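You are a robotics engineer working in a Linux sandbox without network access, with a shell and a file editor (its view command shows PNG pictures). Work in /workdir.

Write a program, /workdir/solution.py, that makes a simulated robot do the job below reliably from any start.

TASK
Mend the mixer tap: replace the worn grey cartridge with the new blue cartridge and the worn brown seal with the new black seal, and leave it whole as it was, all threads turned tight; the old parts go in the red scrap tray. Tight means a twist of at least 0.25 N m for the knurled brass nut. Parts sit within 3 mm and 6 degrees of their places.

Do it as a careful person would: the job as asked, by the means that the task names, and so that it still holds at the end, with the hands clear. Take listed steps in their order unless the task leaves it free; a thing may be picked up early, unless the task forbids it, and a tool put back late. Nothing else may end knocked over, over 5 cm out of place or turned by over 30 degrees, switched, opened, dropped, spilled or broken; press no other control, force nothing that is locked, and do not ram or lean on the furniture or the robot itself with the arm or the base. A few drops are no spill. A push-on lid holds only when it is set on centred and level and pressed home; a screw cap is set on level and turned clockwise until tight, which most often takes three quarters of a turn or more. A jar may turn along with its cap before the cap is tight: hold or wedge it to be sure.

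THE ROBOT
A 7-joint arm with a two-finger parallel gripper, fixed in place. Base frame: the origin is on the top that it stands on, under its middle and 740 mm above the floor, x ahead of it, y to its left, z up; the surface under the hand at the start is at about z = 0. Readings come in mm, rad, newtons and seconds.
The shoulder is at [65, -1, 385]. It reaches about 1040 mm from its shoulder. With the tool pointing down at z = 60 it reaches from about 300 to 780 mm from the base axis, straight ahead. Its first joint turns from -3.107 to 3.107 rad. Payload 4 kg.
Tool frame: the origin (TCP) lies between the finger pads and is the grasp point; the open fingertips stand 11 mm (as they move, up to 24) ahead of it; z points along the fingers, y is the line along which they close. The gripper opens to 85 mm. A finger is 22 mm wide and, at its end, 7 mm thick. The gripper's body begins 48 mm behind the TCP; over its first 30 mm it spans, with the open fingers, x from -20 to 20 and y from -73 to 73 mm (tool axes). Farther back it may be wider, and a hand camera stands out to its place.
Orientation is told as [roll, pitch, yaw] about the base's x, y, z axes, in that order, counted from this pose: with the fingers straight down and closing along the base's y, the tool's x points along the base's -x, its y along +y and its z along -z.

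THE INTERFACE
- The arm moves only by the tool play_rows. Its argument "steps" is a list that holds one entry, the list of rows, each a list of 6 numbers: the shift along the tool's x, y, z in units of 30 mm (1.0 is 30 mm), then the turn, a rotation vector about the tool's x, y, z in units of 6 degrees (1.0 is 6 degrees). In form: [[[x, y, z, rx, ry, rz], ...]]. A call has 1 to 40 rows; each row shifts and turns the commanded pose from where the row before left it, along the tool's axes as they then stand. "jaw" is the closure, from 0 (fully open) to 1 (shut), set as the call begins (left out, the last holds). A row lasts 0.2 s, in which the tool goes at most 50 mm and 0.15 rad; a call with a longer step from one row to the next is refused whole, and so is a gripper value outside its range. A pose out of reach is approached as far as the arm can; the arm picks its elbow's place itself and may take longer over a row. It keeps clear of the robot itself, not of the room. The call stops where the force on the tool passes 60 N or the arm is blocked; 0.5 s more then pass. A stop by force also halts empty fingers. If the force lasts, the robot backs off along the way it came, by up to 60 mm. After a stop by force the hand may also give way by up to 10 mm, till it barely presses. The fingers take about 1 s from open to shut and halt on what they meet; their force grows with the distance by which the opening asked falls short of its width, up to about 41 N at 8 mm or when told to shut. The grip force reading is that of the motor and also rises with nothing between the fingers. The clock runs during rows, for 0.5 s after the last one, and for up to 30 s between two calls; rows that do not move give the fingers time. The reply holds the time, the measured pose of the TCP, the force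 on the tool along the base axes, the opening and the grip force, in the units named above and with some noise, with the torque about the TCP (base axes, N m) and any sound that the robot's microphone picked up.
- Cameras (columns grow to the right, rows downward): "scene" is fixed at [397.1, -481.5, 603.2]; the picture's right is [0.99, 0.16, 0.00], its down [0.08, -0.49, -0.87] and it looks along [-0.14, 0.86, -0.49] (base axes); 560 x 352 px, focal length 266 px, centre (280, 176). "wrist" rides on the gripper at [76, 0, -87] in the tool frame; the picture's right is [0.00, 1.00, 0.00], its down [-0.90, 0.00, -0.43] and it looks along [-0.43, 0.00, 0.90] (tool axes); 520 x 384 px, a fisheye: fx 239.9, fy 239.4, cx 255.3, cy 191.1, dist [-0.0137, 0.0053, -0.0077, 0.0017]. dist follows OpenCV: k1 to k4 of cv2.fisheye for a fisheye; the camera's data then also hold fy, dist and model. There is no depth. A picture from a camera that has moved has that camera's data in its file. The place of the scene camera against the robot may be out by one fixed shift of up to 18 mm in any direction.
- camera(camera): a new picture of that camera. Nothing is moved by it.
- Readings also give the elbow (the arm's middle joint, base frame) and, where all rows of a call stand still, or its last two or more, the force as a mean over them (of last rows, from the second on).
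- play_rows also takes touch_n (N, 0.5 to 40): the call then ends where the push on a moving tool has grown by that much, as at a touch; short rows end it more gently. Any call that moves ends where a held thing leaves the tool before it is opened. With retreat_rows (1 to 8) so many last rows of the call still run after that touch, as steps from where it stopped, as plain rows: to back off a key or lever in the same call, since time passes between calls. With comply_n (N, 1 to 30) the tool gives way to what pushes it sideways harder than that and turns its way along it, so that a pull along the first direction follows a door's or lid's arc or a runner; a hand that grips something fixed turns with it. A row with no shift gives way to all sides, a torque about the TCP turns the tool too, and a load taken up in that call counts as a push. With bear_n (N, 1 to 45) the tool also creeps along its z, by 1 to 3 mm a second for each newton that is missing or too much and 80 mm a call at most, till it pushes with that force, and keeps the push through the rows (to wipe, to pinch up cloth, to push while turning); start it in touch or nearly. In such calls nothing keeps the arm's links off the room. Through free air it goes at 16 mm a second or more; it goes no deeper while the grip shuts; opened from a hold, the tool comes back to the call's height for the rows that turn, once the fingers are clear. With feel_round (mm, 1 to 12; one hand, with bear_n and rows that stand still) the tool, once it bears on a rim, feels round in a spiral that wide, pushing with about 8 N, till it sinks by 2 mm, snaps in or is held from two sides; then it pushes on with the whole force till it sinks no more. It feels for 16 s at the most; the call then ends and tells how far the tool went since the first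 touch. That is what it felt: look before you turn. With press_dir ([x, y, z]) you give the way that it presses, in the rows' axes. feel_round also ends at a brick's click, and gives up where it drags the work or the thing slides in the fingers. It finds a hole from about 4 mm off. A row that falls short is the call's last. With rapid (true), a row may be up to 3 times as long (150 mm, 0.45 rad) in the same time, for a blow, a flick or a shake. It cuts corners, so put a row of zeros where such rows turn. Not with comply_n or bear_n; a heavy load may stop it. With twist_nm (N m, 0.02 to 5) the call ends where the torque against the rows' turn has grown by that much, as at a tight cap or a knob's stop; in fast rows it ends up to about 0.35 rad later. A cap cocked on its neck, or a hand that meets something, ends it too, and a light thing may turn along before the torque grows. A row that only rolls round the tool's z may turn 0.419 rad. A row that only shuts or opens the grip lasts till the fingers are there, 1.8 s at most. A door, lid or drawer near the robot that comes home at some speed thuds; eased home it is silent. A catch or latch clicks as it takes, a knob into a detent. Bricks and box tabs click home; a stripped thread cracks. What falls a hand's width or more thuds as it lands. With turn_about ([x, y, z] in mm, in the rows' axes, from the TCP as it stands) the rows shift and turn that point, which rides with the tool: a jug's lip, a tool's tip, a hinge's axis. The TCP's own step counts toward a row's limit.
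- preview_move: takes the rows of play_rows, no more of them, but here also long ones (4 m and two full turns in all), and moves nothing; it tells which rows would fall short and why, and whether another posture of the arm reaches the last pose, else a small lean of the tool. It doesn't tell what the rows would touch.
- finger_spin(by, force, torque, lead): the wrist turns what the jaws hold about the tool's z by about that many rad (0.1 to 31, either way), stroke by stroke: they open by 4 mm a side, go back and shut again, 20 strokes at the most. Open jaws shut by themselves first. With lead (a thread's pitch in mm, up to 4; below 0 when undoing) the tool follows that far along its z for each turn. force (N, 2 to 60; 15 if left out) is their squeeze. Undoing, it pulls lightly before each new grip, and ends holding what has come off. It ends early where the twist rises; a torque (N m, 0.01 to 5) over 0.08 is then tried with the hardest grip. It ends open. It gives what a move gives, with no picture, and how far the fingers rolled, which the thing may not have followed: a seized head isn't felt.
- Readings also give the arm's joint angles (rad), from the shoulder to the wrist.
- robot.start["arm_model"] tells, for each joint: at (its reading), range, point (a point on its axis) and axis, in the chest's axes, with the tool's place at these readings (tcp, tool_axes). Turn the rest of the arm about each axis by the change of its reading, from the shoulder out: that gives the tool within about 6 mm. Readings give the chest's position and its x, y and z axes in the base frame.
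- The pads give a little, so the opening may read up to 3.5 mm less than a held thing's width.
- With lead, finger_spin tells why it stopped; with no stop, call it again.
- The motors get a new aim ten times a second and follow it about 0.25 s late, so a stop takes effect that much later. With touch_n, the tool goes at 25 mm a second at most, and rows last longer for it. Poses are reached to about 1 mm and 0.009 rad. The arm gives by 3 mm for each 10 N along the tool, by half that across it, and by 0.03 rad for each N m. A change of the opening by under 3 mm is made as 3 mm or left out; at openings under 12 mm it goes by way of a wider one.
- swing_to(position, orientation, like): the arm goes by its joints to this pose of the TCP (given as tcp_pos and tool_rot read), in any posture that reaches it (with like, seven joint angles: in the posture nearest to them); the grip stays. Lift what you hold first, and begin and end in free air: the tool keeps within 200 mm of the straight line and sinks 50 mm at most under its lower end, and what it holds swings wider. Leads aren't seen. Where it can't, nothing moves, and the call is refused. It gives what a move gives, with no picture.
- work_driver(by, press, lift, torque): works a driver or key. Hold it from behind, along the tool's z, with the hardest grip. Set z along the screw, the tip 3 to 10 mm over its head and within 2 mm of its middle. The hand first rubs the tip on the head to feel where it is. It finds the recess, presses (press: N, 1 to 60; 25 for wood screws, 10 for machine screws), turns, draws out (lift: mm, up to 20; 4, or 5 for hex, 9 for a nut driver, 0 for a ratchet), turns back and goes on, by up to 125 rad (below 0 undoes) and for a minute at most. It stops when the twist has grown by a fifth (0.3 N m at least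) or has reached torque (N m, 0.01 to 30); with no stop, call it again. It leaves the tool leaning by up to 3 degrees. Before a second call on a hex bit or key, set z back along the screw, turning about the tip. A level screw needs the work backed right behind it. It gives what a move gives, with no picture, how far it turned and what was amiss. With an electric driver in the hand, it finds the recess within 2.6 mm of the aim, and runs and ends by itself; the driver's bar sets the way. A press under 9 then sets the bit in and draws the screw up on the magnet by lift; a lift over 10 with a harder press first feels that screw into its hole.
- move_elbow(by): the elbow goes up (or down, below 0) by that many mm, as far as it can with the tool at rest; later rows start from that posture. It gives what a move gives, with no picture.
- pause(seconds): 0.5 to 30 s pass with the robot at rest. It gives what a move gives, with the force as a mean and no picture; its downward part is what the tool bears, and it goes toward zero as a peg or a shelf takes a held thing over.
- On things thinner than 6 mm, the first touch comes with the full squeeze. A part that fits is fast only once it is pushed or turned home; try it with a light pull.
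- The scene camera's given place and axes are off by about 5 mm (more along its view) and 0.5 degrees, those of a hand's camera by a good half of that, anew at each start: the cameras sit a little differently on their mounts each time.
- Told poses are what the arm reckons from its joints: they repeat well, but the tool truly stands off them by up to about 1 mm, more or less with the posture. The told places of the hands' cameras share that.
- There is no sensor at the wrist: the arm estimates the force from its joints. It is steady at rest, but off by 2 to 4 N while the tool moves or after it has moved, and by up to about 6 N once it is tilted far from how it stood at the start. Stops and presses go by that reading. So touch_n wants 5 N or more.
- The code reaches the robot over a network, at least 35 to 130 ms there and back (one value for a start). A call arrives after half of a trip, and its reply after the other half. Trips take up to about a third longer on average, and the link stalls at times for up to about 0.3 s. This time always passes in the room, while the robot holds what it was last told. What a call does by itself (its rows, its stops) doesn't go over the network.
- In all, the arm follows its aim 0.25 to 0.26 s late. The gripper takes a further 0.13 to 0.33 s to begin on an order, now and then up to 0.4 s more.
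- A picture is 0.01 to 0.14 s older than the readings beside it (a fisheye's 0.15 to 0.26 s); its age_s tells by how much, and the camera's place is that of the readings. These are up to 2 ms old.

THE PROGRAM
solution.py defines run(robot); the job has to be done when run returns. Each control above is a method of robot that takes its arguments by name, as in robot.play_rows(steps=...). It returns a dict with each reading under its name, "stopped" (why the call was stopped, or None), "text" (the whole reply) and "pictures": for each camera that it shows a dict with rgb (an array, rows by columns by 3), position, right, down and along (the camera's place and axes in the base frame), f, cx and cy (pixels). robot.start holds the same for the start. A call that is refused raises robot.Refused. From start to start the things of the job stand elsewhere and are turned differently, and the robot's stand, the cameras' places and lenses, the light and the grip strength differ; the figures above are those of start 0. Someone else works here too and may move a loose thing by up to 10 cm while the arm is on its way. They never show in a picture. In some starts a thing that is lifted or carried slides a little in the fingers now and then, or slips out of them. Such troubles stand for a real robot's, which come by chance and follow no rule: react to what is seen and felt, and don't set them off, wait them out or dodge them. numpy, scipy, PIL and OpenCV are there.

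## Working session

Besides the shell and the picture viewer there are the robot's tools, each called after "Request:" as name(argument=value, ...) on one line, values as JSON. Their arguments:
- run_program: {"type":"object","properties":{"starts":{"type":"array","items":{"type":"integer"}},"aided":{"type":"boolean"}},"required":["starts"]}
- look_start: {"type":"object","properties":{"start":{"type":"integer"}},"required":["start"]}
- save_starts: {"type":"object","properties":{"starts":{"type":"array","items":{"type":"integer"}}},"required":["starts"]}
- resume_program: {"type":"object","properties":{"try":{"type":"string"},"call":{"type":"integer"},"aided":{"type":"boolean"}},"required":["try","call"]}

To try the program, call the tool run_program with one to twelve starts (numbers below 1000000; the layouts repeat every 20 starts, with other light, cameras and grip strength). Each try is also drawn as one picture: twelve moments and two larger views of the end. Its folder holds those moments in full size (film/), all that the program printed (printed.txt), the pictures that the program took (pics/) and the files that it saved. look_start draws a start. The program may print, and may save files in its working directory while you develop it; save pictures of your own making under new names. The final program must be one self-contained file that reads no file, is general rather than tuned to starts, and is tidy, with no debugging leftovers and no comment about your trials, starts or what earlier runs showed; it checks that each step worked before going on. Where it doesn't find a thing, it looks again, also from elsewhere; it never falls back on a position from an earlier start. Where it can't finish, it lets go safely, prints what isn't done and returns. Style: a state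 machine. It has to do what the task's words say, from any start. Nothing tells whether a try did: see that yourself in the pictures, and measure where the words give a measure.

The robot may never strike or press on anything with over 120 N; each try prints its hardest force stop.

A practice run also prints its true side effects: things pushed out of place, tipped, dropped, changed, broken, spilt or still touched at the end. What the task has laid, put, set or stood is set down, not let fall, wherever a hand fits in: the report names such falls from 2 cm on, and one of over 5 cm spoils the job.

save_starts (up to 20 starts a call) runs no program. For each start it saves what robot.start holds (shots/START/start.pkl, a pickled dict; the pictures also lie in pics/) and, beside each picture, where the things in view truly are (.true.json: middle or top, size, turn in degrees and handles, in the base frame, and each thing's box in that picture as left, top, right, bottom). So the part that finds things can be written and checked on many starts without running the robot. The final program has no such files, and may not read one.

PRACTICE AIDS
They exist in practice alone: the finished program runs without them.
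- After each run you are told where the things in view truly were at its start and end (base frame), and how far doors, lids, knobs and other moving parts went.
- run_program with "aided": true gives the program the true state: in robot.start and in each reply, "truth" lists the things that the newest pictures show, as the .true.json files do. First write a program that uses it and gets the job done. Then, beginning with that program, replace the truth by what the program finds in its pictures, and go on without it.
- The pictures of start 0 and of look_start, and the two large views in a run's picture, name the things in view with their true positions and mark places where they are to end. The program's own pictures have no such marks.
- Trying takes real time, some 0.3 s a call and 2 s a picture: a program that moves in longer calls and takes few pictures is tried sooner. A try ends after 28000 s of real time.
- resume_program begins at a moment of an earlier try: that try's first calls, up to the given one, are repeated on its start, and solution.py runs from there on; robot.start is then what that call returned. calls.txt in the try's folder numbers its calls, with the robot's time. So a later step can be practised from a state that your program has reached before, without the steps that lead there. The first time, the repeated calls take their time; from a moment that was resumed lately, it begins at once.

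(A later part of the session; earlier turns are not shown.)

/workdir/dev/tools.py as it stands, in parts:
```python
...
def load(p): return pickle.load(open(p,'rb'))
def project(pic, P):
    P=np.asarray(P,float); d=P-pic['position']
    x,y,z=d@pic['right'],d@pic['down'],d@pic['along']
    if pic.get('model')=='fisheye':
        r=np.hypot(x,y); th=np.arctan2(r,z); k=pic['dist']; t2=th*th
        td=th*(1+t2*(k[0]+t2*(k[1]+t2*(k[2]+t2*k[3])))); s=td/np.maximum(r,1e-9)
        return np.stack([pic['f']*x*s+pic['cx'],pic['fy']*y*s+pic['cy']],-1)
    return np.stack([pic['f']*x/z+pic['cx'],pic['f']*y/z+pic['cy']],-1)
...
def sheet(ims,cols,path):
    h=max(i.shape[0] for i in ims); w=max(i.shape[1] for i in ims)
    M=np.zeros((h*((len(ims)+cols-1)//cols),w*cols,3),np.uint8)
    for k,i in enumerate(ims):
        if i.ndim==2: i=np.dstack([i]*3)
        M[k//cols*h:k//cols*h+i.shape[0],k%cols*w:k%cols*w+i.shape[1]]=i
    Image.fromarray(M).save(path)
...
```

View /tmp/seal_hand.png

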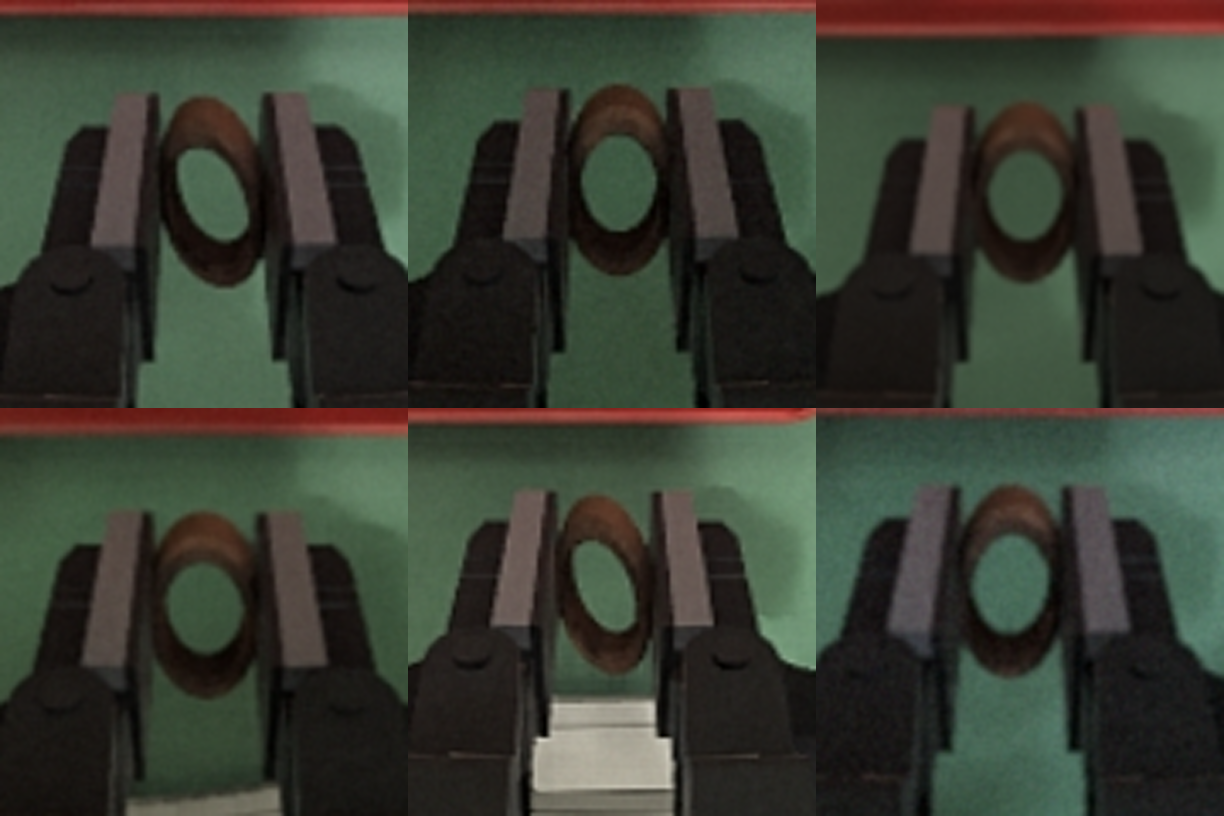

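View /workdir/runs/100_start541/film.png

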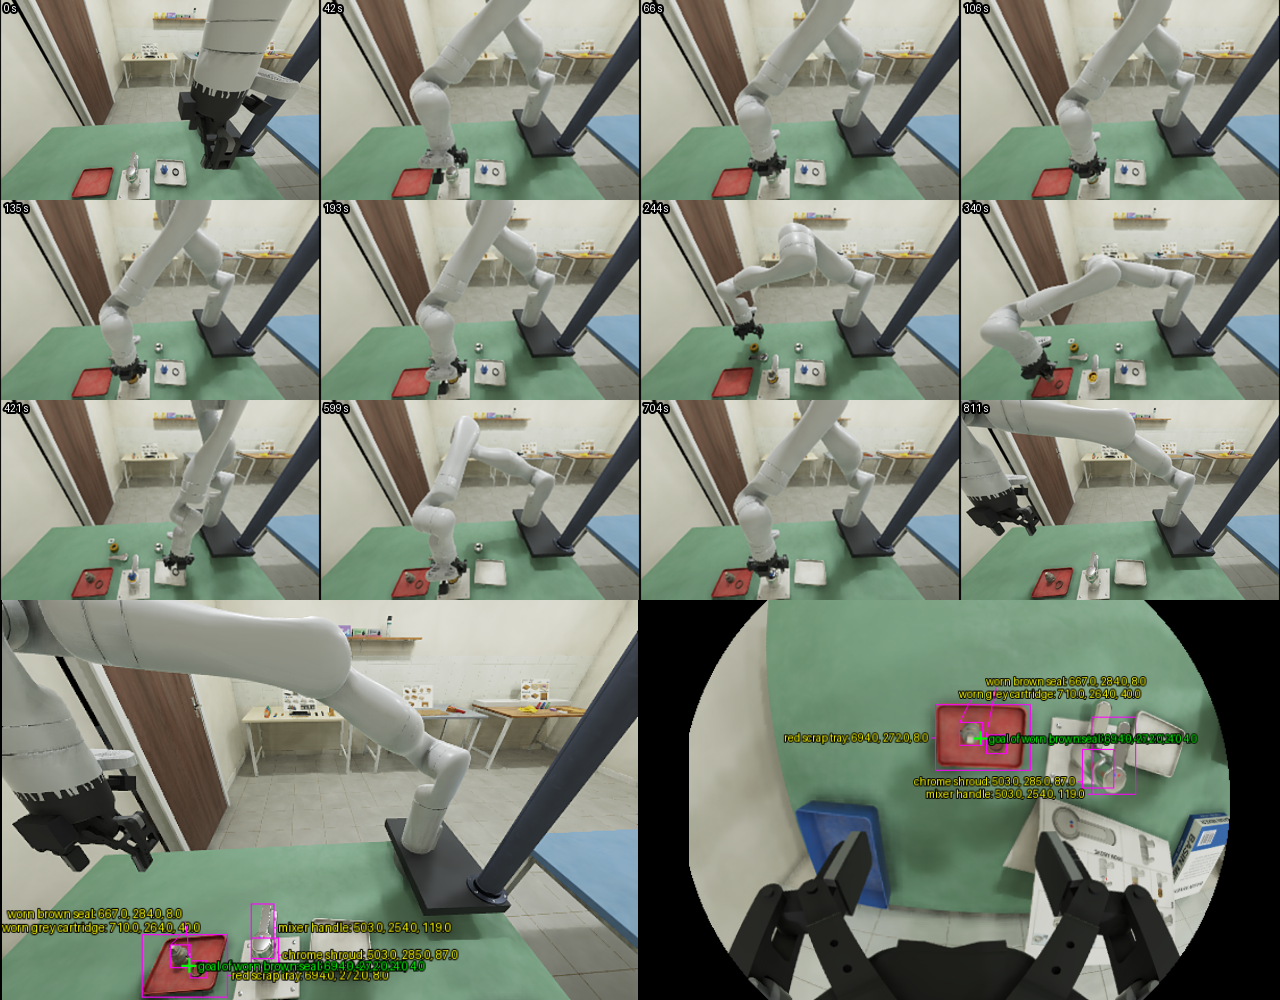

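View /workdir/runs/100_start532/film.png

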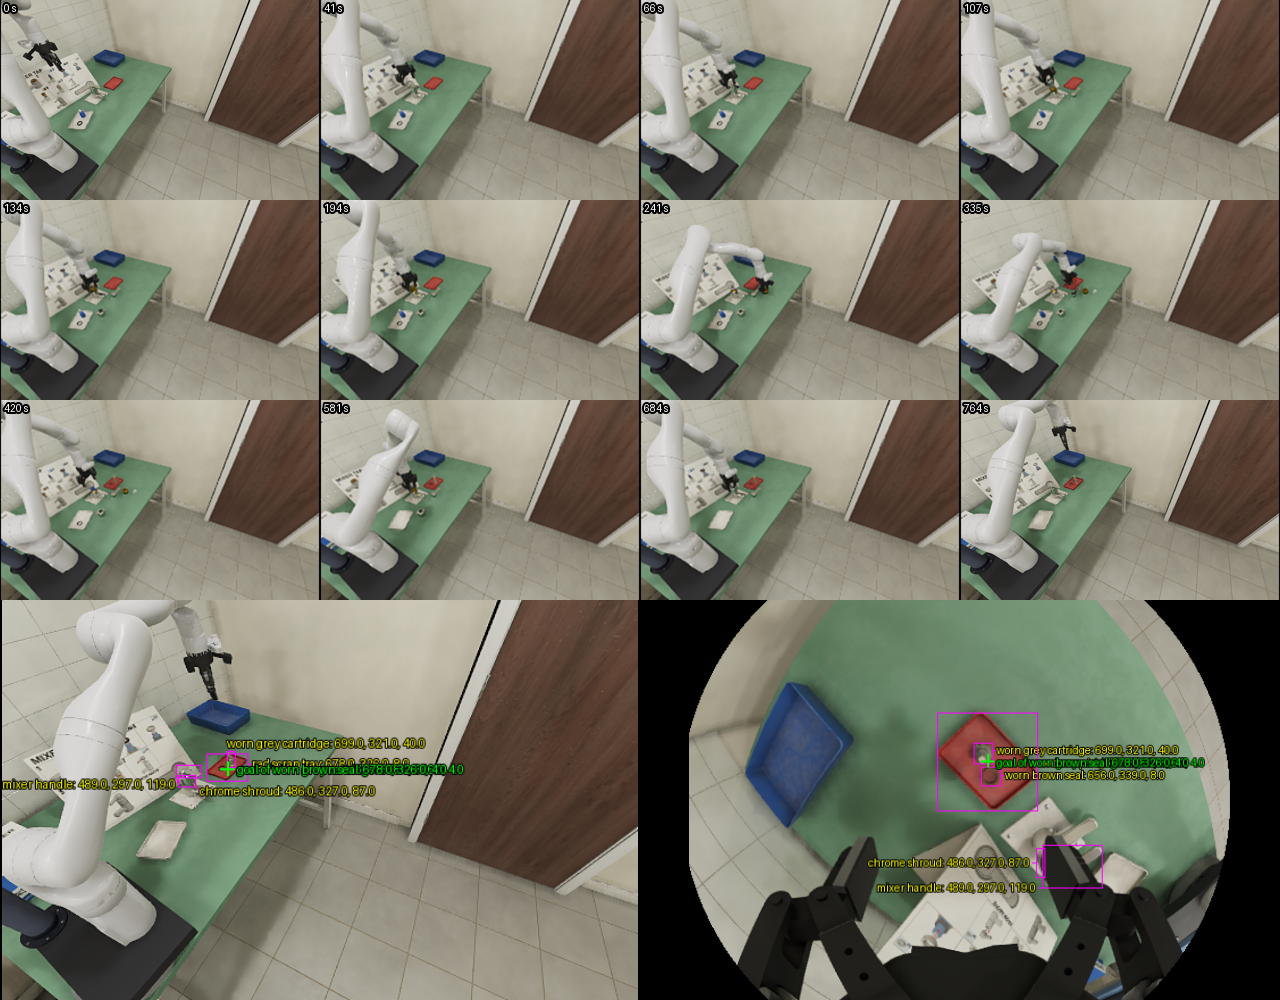

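```bash
cd /workdir; cmp solution.py dev/final_100.py && echo same; sed -n 1,24p solution.py; grep -n -i "start\b\|trial\|debug\|earlier\|practice\|TODO" solution.py | grep -i '#\|"""' ; grep -n "print(" solution.py; ls runs/100_start541 runs/100_start541/pics | head -30; ls runs/100_start541/pics | wc -l
```

```text
same
"""Mend the mixer tap: change its cartridge and seal and put it together again.

The program is a state machine (class Repair). All lengths are in mm and all angles in rad. A pose
is a 4 x 4 matrix in the base frame. A part's own frame has its origin in the middle of its foot
and z along its axis; the tap's frame lies on the table, with the spout towards -y.
"""
import copy
import math
from contextlib import suppress
from dataclasses import dataclass, replace
from functools import cache, cached_property
from itertools import islice, product
from operator import itemgetter

import cv2
import numpy as np
from scipy.ndimage import maximum_filter1d
from scipy.optimize import least_squares
from scipy.spatial.transform import Rotation

X, Y, Z = np.eye(3)
first = itemgetter(0)


1538:                print(f"Stopped: {reason}.")
1642:        print(f"The {self.amiss.name} is no longer seen in its place.")
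1685:            print(f"The {part.name} is {self.goal}.")
1891:        print(f"The {self.part.name} has slipped out of the fingers.")
2016:        print(f"Not done: {'; '.join(left)}." if left else "The tap is mended.")
runs/100_start541:
calls.txt
film
film.png
pics
printed.txt
solution.py

runs/100_start541/pics:
000_scene.json
000_scene.png
000_wrist.json
000_wrist.png
004_wrist.json
004_wrist.png
008_wrist.json
008_wrist.png
012_wrist.json
012_wrist.png
020_wrist.json
020_wrist.png
026_wrist.json
026_wrist.png
032_wrist.json
032_wrist.png
036_wrist.json
036_wrist.png
042_wrist.json
042_wrist.png
048_wrist.json
164
```

Request:
run_program(starts=[544,545,546,547,548,549,550,551])

```text
start 544: the program ran to its end; ended at 741 s after 505 calls; force stops 0; side effects: none; picture: runs/101_start544/film.png
truly, at the start (base frame, mm): new blue cartridge middle [609.0, 398.0, 40.0], turned -137.0 degrees; new black seal middle [652.0, 437.0, 8.0], turned -137.0 degrees; chrome shroud middle [526.0, 194.0, 87.0], turned -131.0 degrees; mixer handle middle [503.0, 215.0, 119.0], turned -131.0 degrees; red scrap tray top [386.0, 65.0, 4.0], turned -131.0 degrees; tap leaflet middle [759.0, 108.0, 133.0], turned -142.0 degrees; red scrap tray middle [386.0, 65.0, 8.0], turned -131.0 degrees; blue parts tub middle [397.0, -345.0, 30.0], turned -133.0 degrees
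truly, at the end (base frame, mm): chrome shroud middle [526.0, 195.0, 87.0], turned -131.0 degrees; mixer handle middle [503.0, 216.0, 119.0], turned -132.0 degrees; worn grey cartridge middle [378.0, 33.0, 40.0], turned -130.0 degrees; worn brown seal middle [407.0, 68.0, 8.0], turned -128.0 degrees; red scrap tray top [386.0, 65.0, 4.0], turned -131.0 degrees; red scrap tray middle [386.0, 65.0, 8.0], turned -131.0 degrees
The handle is set aside.
The shroud is set aside.
The nut is set aside.
The pressure ring is set aside.
The worn seal is in the scrap tray.
The worn cartridge is in the scrap tray.
The new cartridge is fitted.
The new seal is fitted.
The pressure ring is fitted.
The nut is fitted.
The shroud is fitted.
The handle is fitted.
The worn seal is in the scrap tray.
The worn cartridge is in the scrap tray.
The tap is mended.

start 545: the program ran to its end; ended at 785 s after 539 calls; force stops 0; side effects: none; picture: runs/101_start545/film.png
truly, at the start (base frame, mm): new blue cartridge middle [386.0, 47.0, 40.0], turned -29.0 degrees; new black seal middle [336.0, 75.0, 8.0], turned -29.0 degrees; chrome shroud middle [506.0, 216.0, 87.0], turned 7.0 degrees; mixer handle middle [510.0, 185.0, 119.0], turned 7.0 degrees; red scrap tray top [697.0, 219.0, 4.0], turned 7.0 degrees
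truly, at the end (base frame, mm): chrome shroud middle [506.0, 216.0, 87.0], turned 7.0 degrees; mixer handle middle [509.0, 185.0, 119.0], turned 6.0 degrees; worn grey cartridge middle [720.0, 212.0, 40.0], turned 6.0 degrees; worn brown seal middle [677.0, 230.0, 8.0], turned 7.0 degrees; red scrap tray top [698.0, 219.0, 4.0], turned 7.0 degrees; red scrap tray middle [698.0, 219.0, 8.0], turned 7.0 degrees; tap leaflet middle [543.0, 445.0, 133.0], turned 9.0 degrees
The handle is set aside.
The shroud is set aside.
The nut is set aside.
The pressure ring is set aside.
The worn seal is in the scrap tray.
The worn cartridge is in the scrap tray.
The new cartridge is fitted.
The new seal is fitted.
The pressure ring has slipped out of the fingers.
The pressure ring is fitted.
The nut is fitted.
The shroud is fitted.
The handle is fitted.
The worn seal is in the scrap tray.
The worn cartridge is in the scrap tray.
The tap is mended.

start 546: the program ran to its end; ended at 776 s after 527 calls; force stops 0; side effects: none; picture: runs/101_start546/film.png
truly, at the start (base frame, mm): new blue cartridge middle [426.0, 22.0, 40.0], turned -30.0 degrees; new black seal middle [376.0, 51.0, 8.0], turned -30.0 degrees; chrome shroud middle [540.0, 164.0, 87.0], turned -4.0 degrees; mixer handle middle [538.0, 132.0, 119.0], turned -4.0 degrees; red scrap tray top [728.0, 131.0, 4.0], turned -4.0 degrees; spares tray middle [400.0, 37.0, 8.0], turned -30.0 degrees; red scrap tray middle [728.0, 131.0, 8.0], turned -4.0 degrees; tap leaflet middle [551.0, 492.0, 133.0], turned -1.0 degrees
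truly, at the end (base frame, mm): chrome shroud middle [541.0, 164.0, 87.0], turned -4.0 degrees; mixer handle middle [538.0, 133.0, 119.0], turned -4.0 degrees; worn grey cartridge middle [740.0, 145.0, 40.0], turned -5.0 degrees; worn brown seal middle [689.0, 136.0, 8.0], turned 75.0 degrees; red scrap tray top [729.0, 132.0, 4.0], turned -4.0 degrees; red scrap tray middle [729.0, 132.0, 8.0], turned -4.0 degrees
The handle is set aside.
The shroud is set aside.
The nut is set aside.
The pressure ring is set aside.
The worn seal is in the scrap tray.
The worn cartridge is in the scrap tray.
The new cartridge is fitted.
The new seal is fitted.
The pressure ring is fitted.
The nut is fitted.
The shroud is fitted.
The handle is fitted.
The worn seal is in the scrap tray.
The worn cartridge is in the scrap tray.
The tap is mended.

start 547: the program ran to its end; ended at 732 s after 509 calls; force stops 0; side effects: none; picture: runs/101_start547/film.png
truly, at the start (base frame, mm): new blue cartridge middle [318.0, 236.0, 40.0], turned -13.0 degrees; new black seal middle [262.0, 249.0, 8.0], turned -13.0 degrees; chrome shroud middle [514.0, 246.0, 87.0], turned -4.0 degrees; mixer handle middle [512.0, 215.0, 119.0], turned -4.0 degrees; red scrap tray top [702.0, 214.0, 4.0], turned -4.0 degrees; tap leaflet middle [451.0, 499.0, 133.0], turned 15.0 degrees; spares tray middle [289.0, 243.0, 8.0], turned -13.0 degrees
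truly, at the end (base frame, mm): chrome shroud middle [514.0, 247.0, 87.0], turned -4.0 degrees; mixer handle middle [512.0, 215.0, 119.0], turned -4.0 degrees; worn grey cartridge middle [722.0, 204.0, 40.0], turned -6.0 degrees; worn brown seal middle [684.0, 229.0, 8.0], turned -5.0 degrees; red scrap tray top [703.0, 214.0, 4.0], turned -4.0 degrees; red scrap tray middle [703.0, 214.0, 8.0], turned -4.0 degrees
The handle is set aside.
The shroud is set aside.
The nut is set aside.
The pressure ring is set aside.
The worn seal is in the scrap tray.
The worn cartridge is in the scrap tray.
The new cartridge is fitted.
The new seal is fitted.
The pressure ring is fitted.
The nut is fitted.
The shroud is fitted.
The handle is fitted.
The worn seal is in the scrap tray.
The worn cartridge is in the scrap tray.
The tap is mended.

start 548: the program ran to its end; ended at 755 s after 518 calls; force stops 0; side effects: none; picture: runs/101_start548/film.png
truly, at the start (base frame, mm): new blue cartridge middle [302.0, 243.0, 40.0], turned 9.0 degrees; new black seal middle [245.0, 234.0, 8.0], turned 9.0 degrees; chrome shroud middle [352.0, 434.0, 87.0], turned 39.0 degrees; mixer handle middle [372.0, 410.0, 119.0], turned 39.0 degrees; red scrap tray top [512.0, 539.0, 4.0], turned 39.0 degrees; spares tray middle [272.0, 238.0, 8.0], turned 9.0 degrees; tap leaflet middle [109.0, 607.0, 133.0], turned 32.0 degrees
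truly, at the end (base frame, mm): chrome shroud middle [353.0, 433.0, 87.0], turned 39.0 degrees; mixer handle middle [371.0, 410.0, 119.0], turned 39.0 degrees; worn grey cartridge middle [533.0, 546.0, 40.0], turned 39.0 degrees; worn brown seal middle [488.0, 537.0, 8.0], turned 40.0 degrees; red scrap tray top [513.0, 540.0, 4.0], turned 39.0 degrees; red scrap tray middle [513.0, 540.0, 8.0], turned 39.0 degrees
The handle is set aside.
The shroud is set aside.
The nut is set aside.
The pressure ring is set aside.
The worn seal is in the scrap tray.
The worn cartridge is in the scrap tray.
The new cartridge is fitted.
The new seal is fitted.
The pressure ring is fitted.
The nut is fitted.
The shroud is fitted.
The handle is fitted.
The worn seal is in the scrap tray.
The worn cartridge is in the scrap tray.
The tap is mended.

start 549: the program ran to its end; ended at 771 s after 522 calls; force stops 0; side effects: none; picture: runs/101_start549/film.png
truly, at the start (base frame, mm): new blue cartridge middle [132.0, 354.0, 40.0], turned 9.0 degrees; new black seal middle [75.0, 345.0, 8.0], turned 9.0 degrees; chrome shroud middle [204.0, 538.0, 87.0], turned 42.0 degrees; mixer handle middle [226.0, 515.0, 119.0], turned 42.0 degrees; red scrap tray top [358.0, 651.0, 4.0], turned 42.0 degrees; spares tray middle [102.0, 349.0, 8.0], turned 9.0 degrees; tap leaflet middle [69.0, 727.0, 133.0], turned 56.0 degrees; basin mixer box middle [-333.0, 400.0, 30.0], turned 45.0 degrees
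truly, at the end (base frame, mm): chrome shroud middle [205.0, 539.0, 87.0], turned 43.0 degrees; mixer handle middle [225.0, 515.0, 119.0], turned 42.0 degrees; worn grey cartridge middle [343.0, 610.0, 40.0], turned 41.0 degrees; worn brown seal middle [334.0, 649.0, 8.0], turned 39.0 degrees; red scrap tray top [359.0, 653.0, 4.0], turned 42.0 degrees; red scrap tray middle [359.0, 653.0, 8.0], turned 42.0 degrees; tap leaflet middle [69.0, 727.0, 133.0], turned 56.0 degrees
The handle is set aside.
The shroud is set aside.
The nut is set aside.
The pressure ring is set aside.
The worn seal is in the scrap tray.
The worn cartridge is in the scrap tray.
The new cartridge is fitted.
The new seal is fitted.
The pressure ring is fitted.
The nut is fitted.
The shroud is fitted.
The handle is fitted.
The worn seal is in the scrap tray.
The worn cartridge is in the scrap tray.
The tap is mended.

start 550: the program ran to its end; ended at 794 s after 520 calls; force stops 0; side effects: none; picture: runs/101_start550/film.png
truly, at the start (base frame, mm): new blue cartridge middle [412.0, 22.0, 40.0], turned -19.0 degrees; new black seal middle [357.0, 41.0, 8.0], turned -19.0 degrees; chrome shroud middle [554.0, 164.0, 87.0], turned -6.0 degrees; mixer handle middle [551.0, 132.0, 119.0], turned -6.0 degrees; red scrap tray top [741.0, 124.0, 4.0], turned -6.0 degrees; spares tray middle [384.0, 32.0, 8.0], turned -19.0 degrees; red scrap tray middle [741.0, 124.0, 8.0], turned -6.0 degrees
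truly, at the end (base frame, mm): chrome shroud middle [554.0, 163.0, 87.0], turned -7.0 degrees; mixer handle middle [551.0, 133.0, 119.0], turned -7.0 degrees; worn grey cartridge middle [762.0, 111.0, 40.0], turned -7.0 degrees; worn brown seal middle [724.0, 140.0, 8.0], turned -6.0 degrees; red scrap tray top [742.0, 124.0, 4.0], turned -6.0 degrees; red scrap tray middle [742.0, 124.0, 8.0], turned -6.0 degrees
The handle is set aside.
The shroud is set aside.
The nut is set aside.
The pressure ring is set aside.
The worn seal is in the scrap tray.
The worn cartridge is in the scrap tray.
The new cartridge is fitted.
The new seal is fitted.
The pressure ring is fitted.
The nut is fitted.
The shroud is fitted.
The handle is fitted.
The worn seal is in the scrap tray.
The worn cartridge is in the scrap tray.
The tap is mended.

start 551: the program ran to its end; ended at 817 s after 521 calls; force stops 0; side effects: none; picture: runs/101_start551/film.png
truly, at the start (base frame, mm): new blue cartridge middle [397.0, 165.0, 40.0], turned 24.0 degrees; new black seal middle [344.0, 141.0, 8.0], turned 24.0 degrees; chrome shroud middle [522.0, 253.0, 87.0], turned 0.0 degrees; mixer handle middle [523.0, 222.0, 119.0], turned 0.0 degrees; red scrap tray top [713.0, 234.0, 4.0], turned 0.0 degrees; tap leaflet middle [431.0, 508.0, 133.0], turned 18.0 degrees; basin mixer box middle [31.0, 510.0, 30.0], turned 3.0 degrees; spares tray middle [370.0, 153.0, 8.0], turned 24.0 degrees
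truly, at the end (base frame, mm): chrome shroud middle [523.0, 253.0, 87.0], turned 0.0 degrees; mixer handle middle [523.0, 222.0, 119.0], turned 0.0 degrees; worn grey cartridge middle [734.0, 224.0, 40.0], turned -1.0 degrees; worn brown seal middle [692.0, 248.0, 8.0], turned 0.0 degrees; red scrap tray top [713.0, 235.0, 4.0], turned 0.0 degrees; red scrap tray middle [713.0, 235.0, 8.0], turned 0.0 degrees
The handle is set aside.
The shroud is set aside.
The nut is set aside.
The pressure ring is set aside.
The worn seal is in the scrap tray.
The worn cartridge is in the scrap tray.
The new cartridge is fitted.
The new seal is fitted.
The pressure ring is fitted.
The nut is fitted.
The shroud is fitted.
The handle is fitted.
The worn seal is in the scrap tray.
The worn cartridge is in the scrap tray.
The tap is mended.
```

```bash
cd /workdir/dev; cmp ../solution.py ../runs/101_start551/solution.py && cmp ../solution.py ../runs/100_start532/solution.py && echo identical; python - <<'E'
from tools import *
import glob,json
A=[];B=[]
for d in sorted(glob.glob('../runs/10[01]_start*'),key=lambda d:d[-3:]):
    js=sorted(glob.glob(d+'/pics/*_wrist.json'))
    over=[j for j in js if abs(json.load(open(j))['position'][2]-257)<2.2]
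    tiles=[]
    for j in over[-5:-2]:
        im=np.array(Image.open(j[:-4]+'png').convert('RGB'))[152:232,215:295]
        tiles.append(cv2.resize(im,(128,128),interpolation=cv2.INTER_CUBIC))
    t=np.ascontiguousarray(np.hstack(tiles+[np.zeros((128,8,3),np.uint8)])); cv2.putText(t,d[-3:],(2,14),0,0.5,(255,0,0),2); A.append(t)
    e=np.array(Image.open(d+'/film.png').convert('RGB'))[600:900,720:1200]; e=np.ascontiguousarray(cv2.resize(e,(384,240),interpolation=cv2.INTER_AREA)); cv2.putText(e,d[-3:],(2,14),0,0.5,(255,255,255),2); B.append(e)
sheet(A,4,'/tmp/inner.png'); sheet(B,4,'/tmp/ends.png')
E
```

```text
identical
```

View /tmp/inner.png

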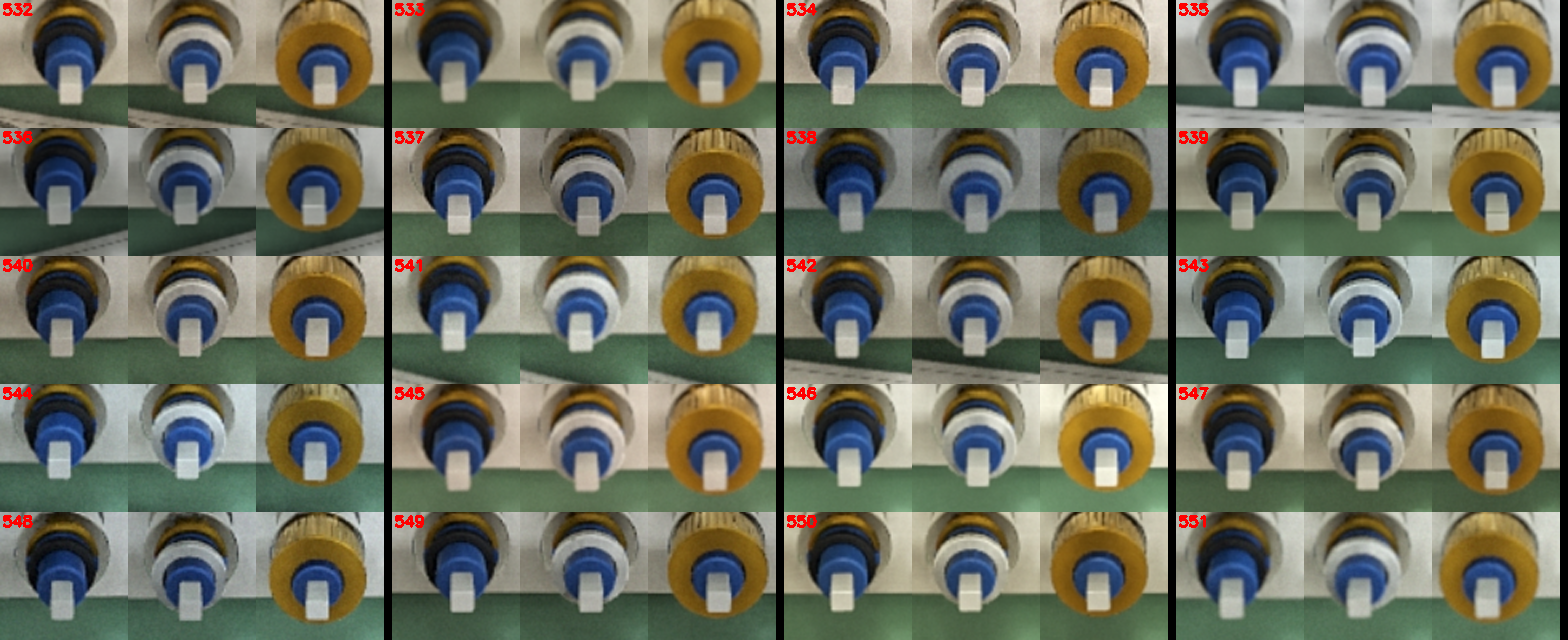

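View /tmp/ends.png

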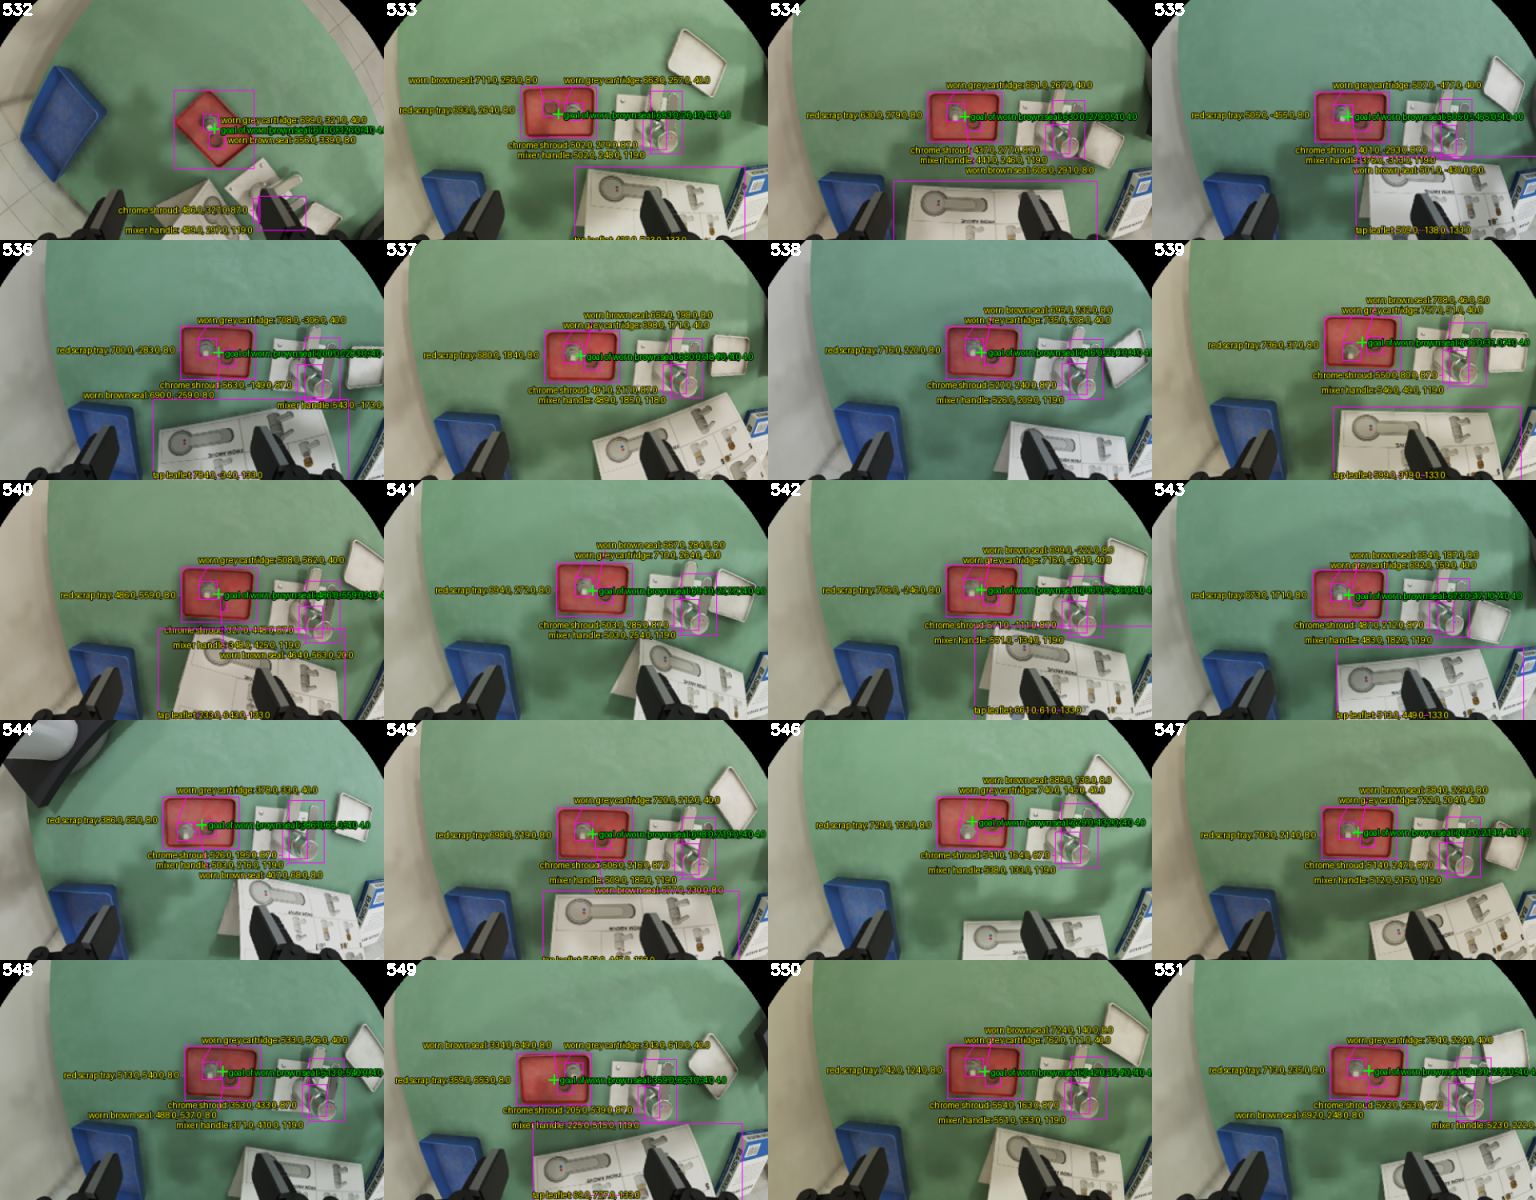

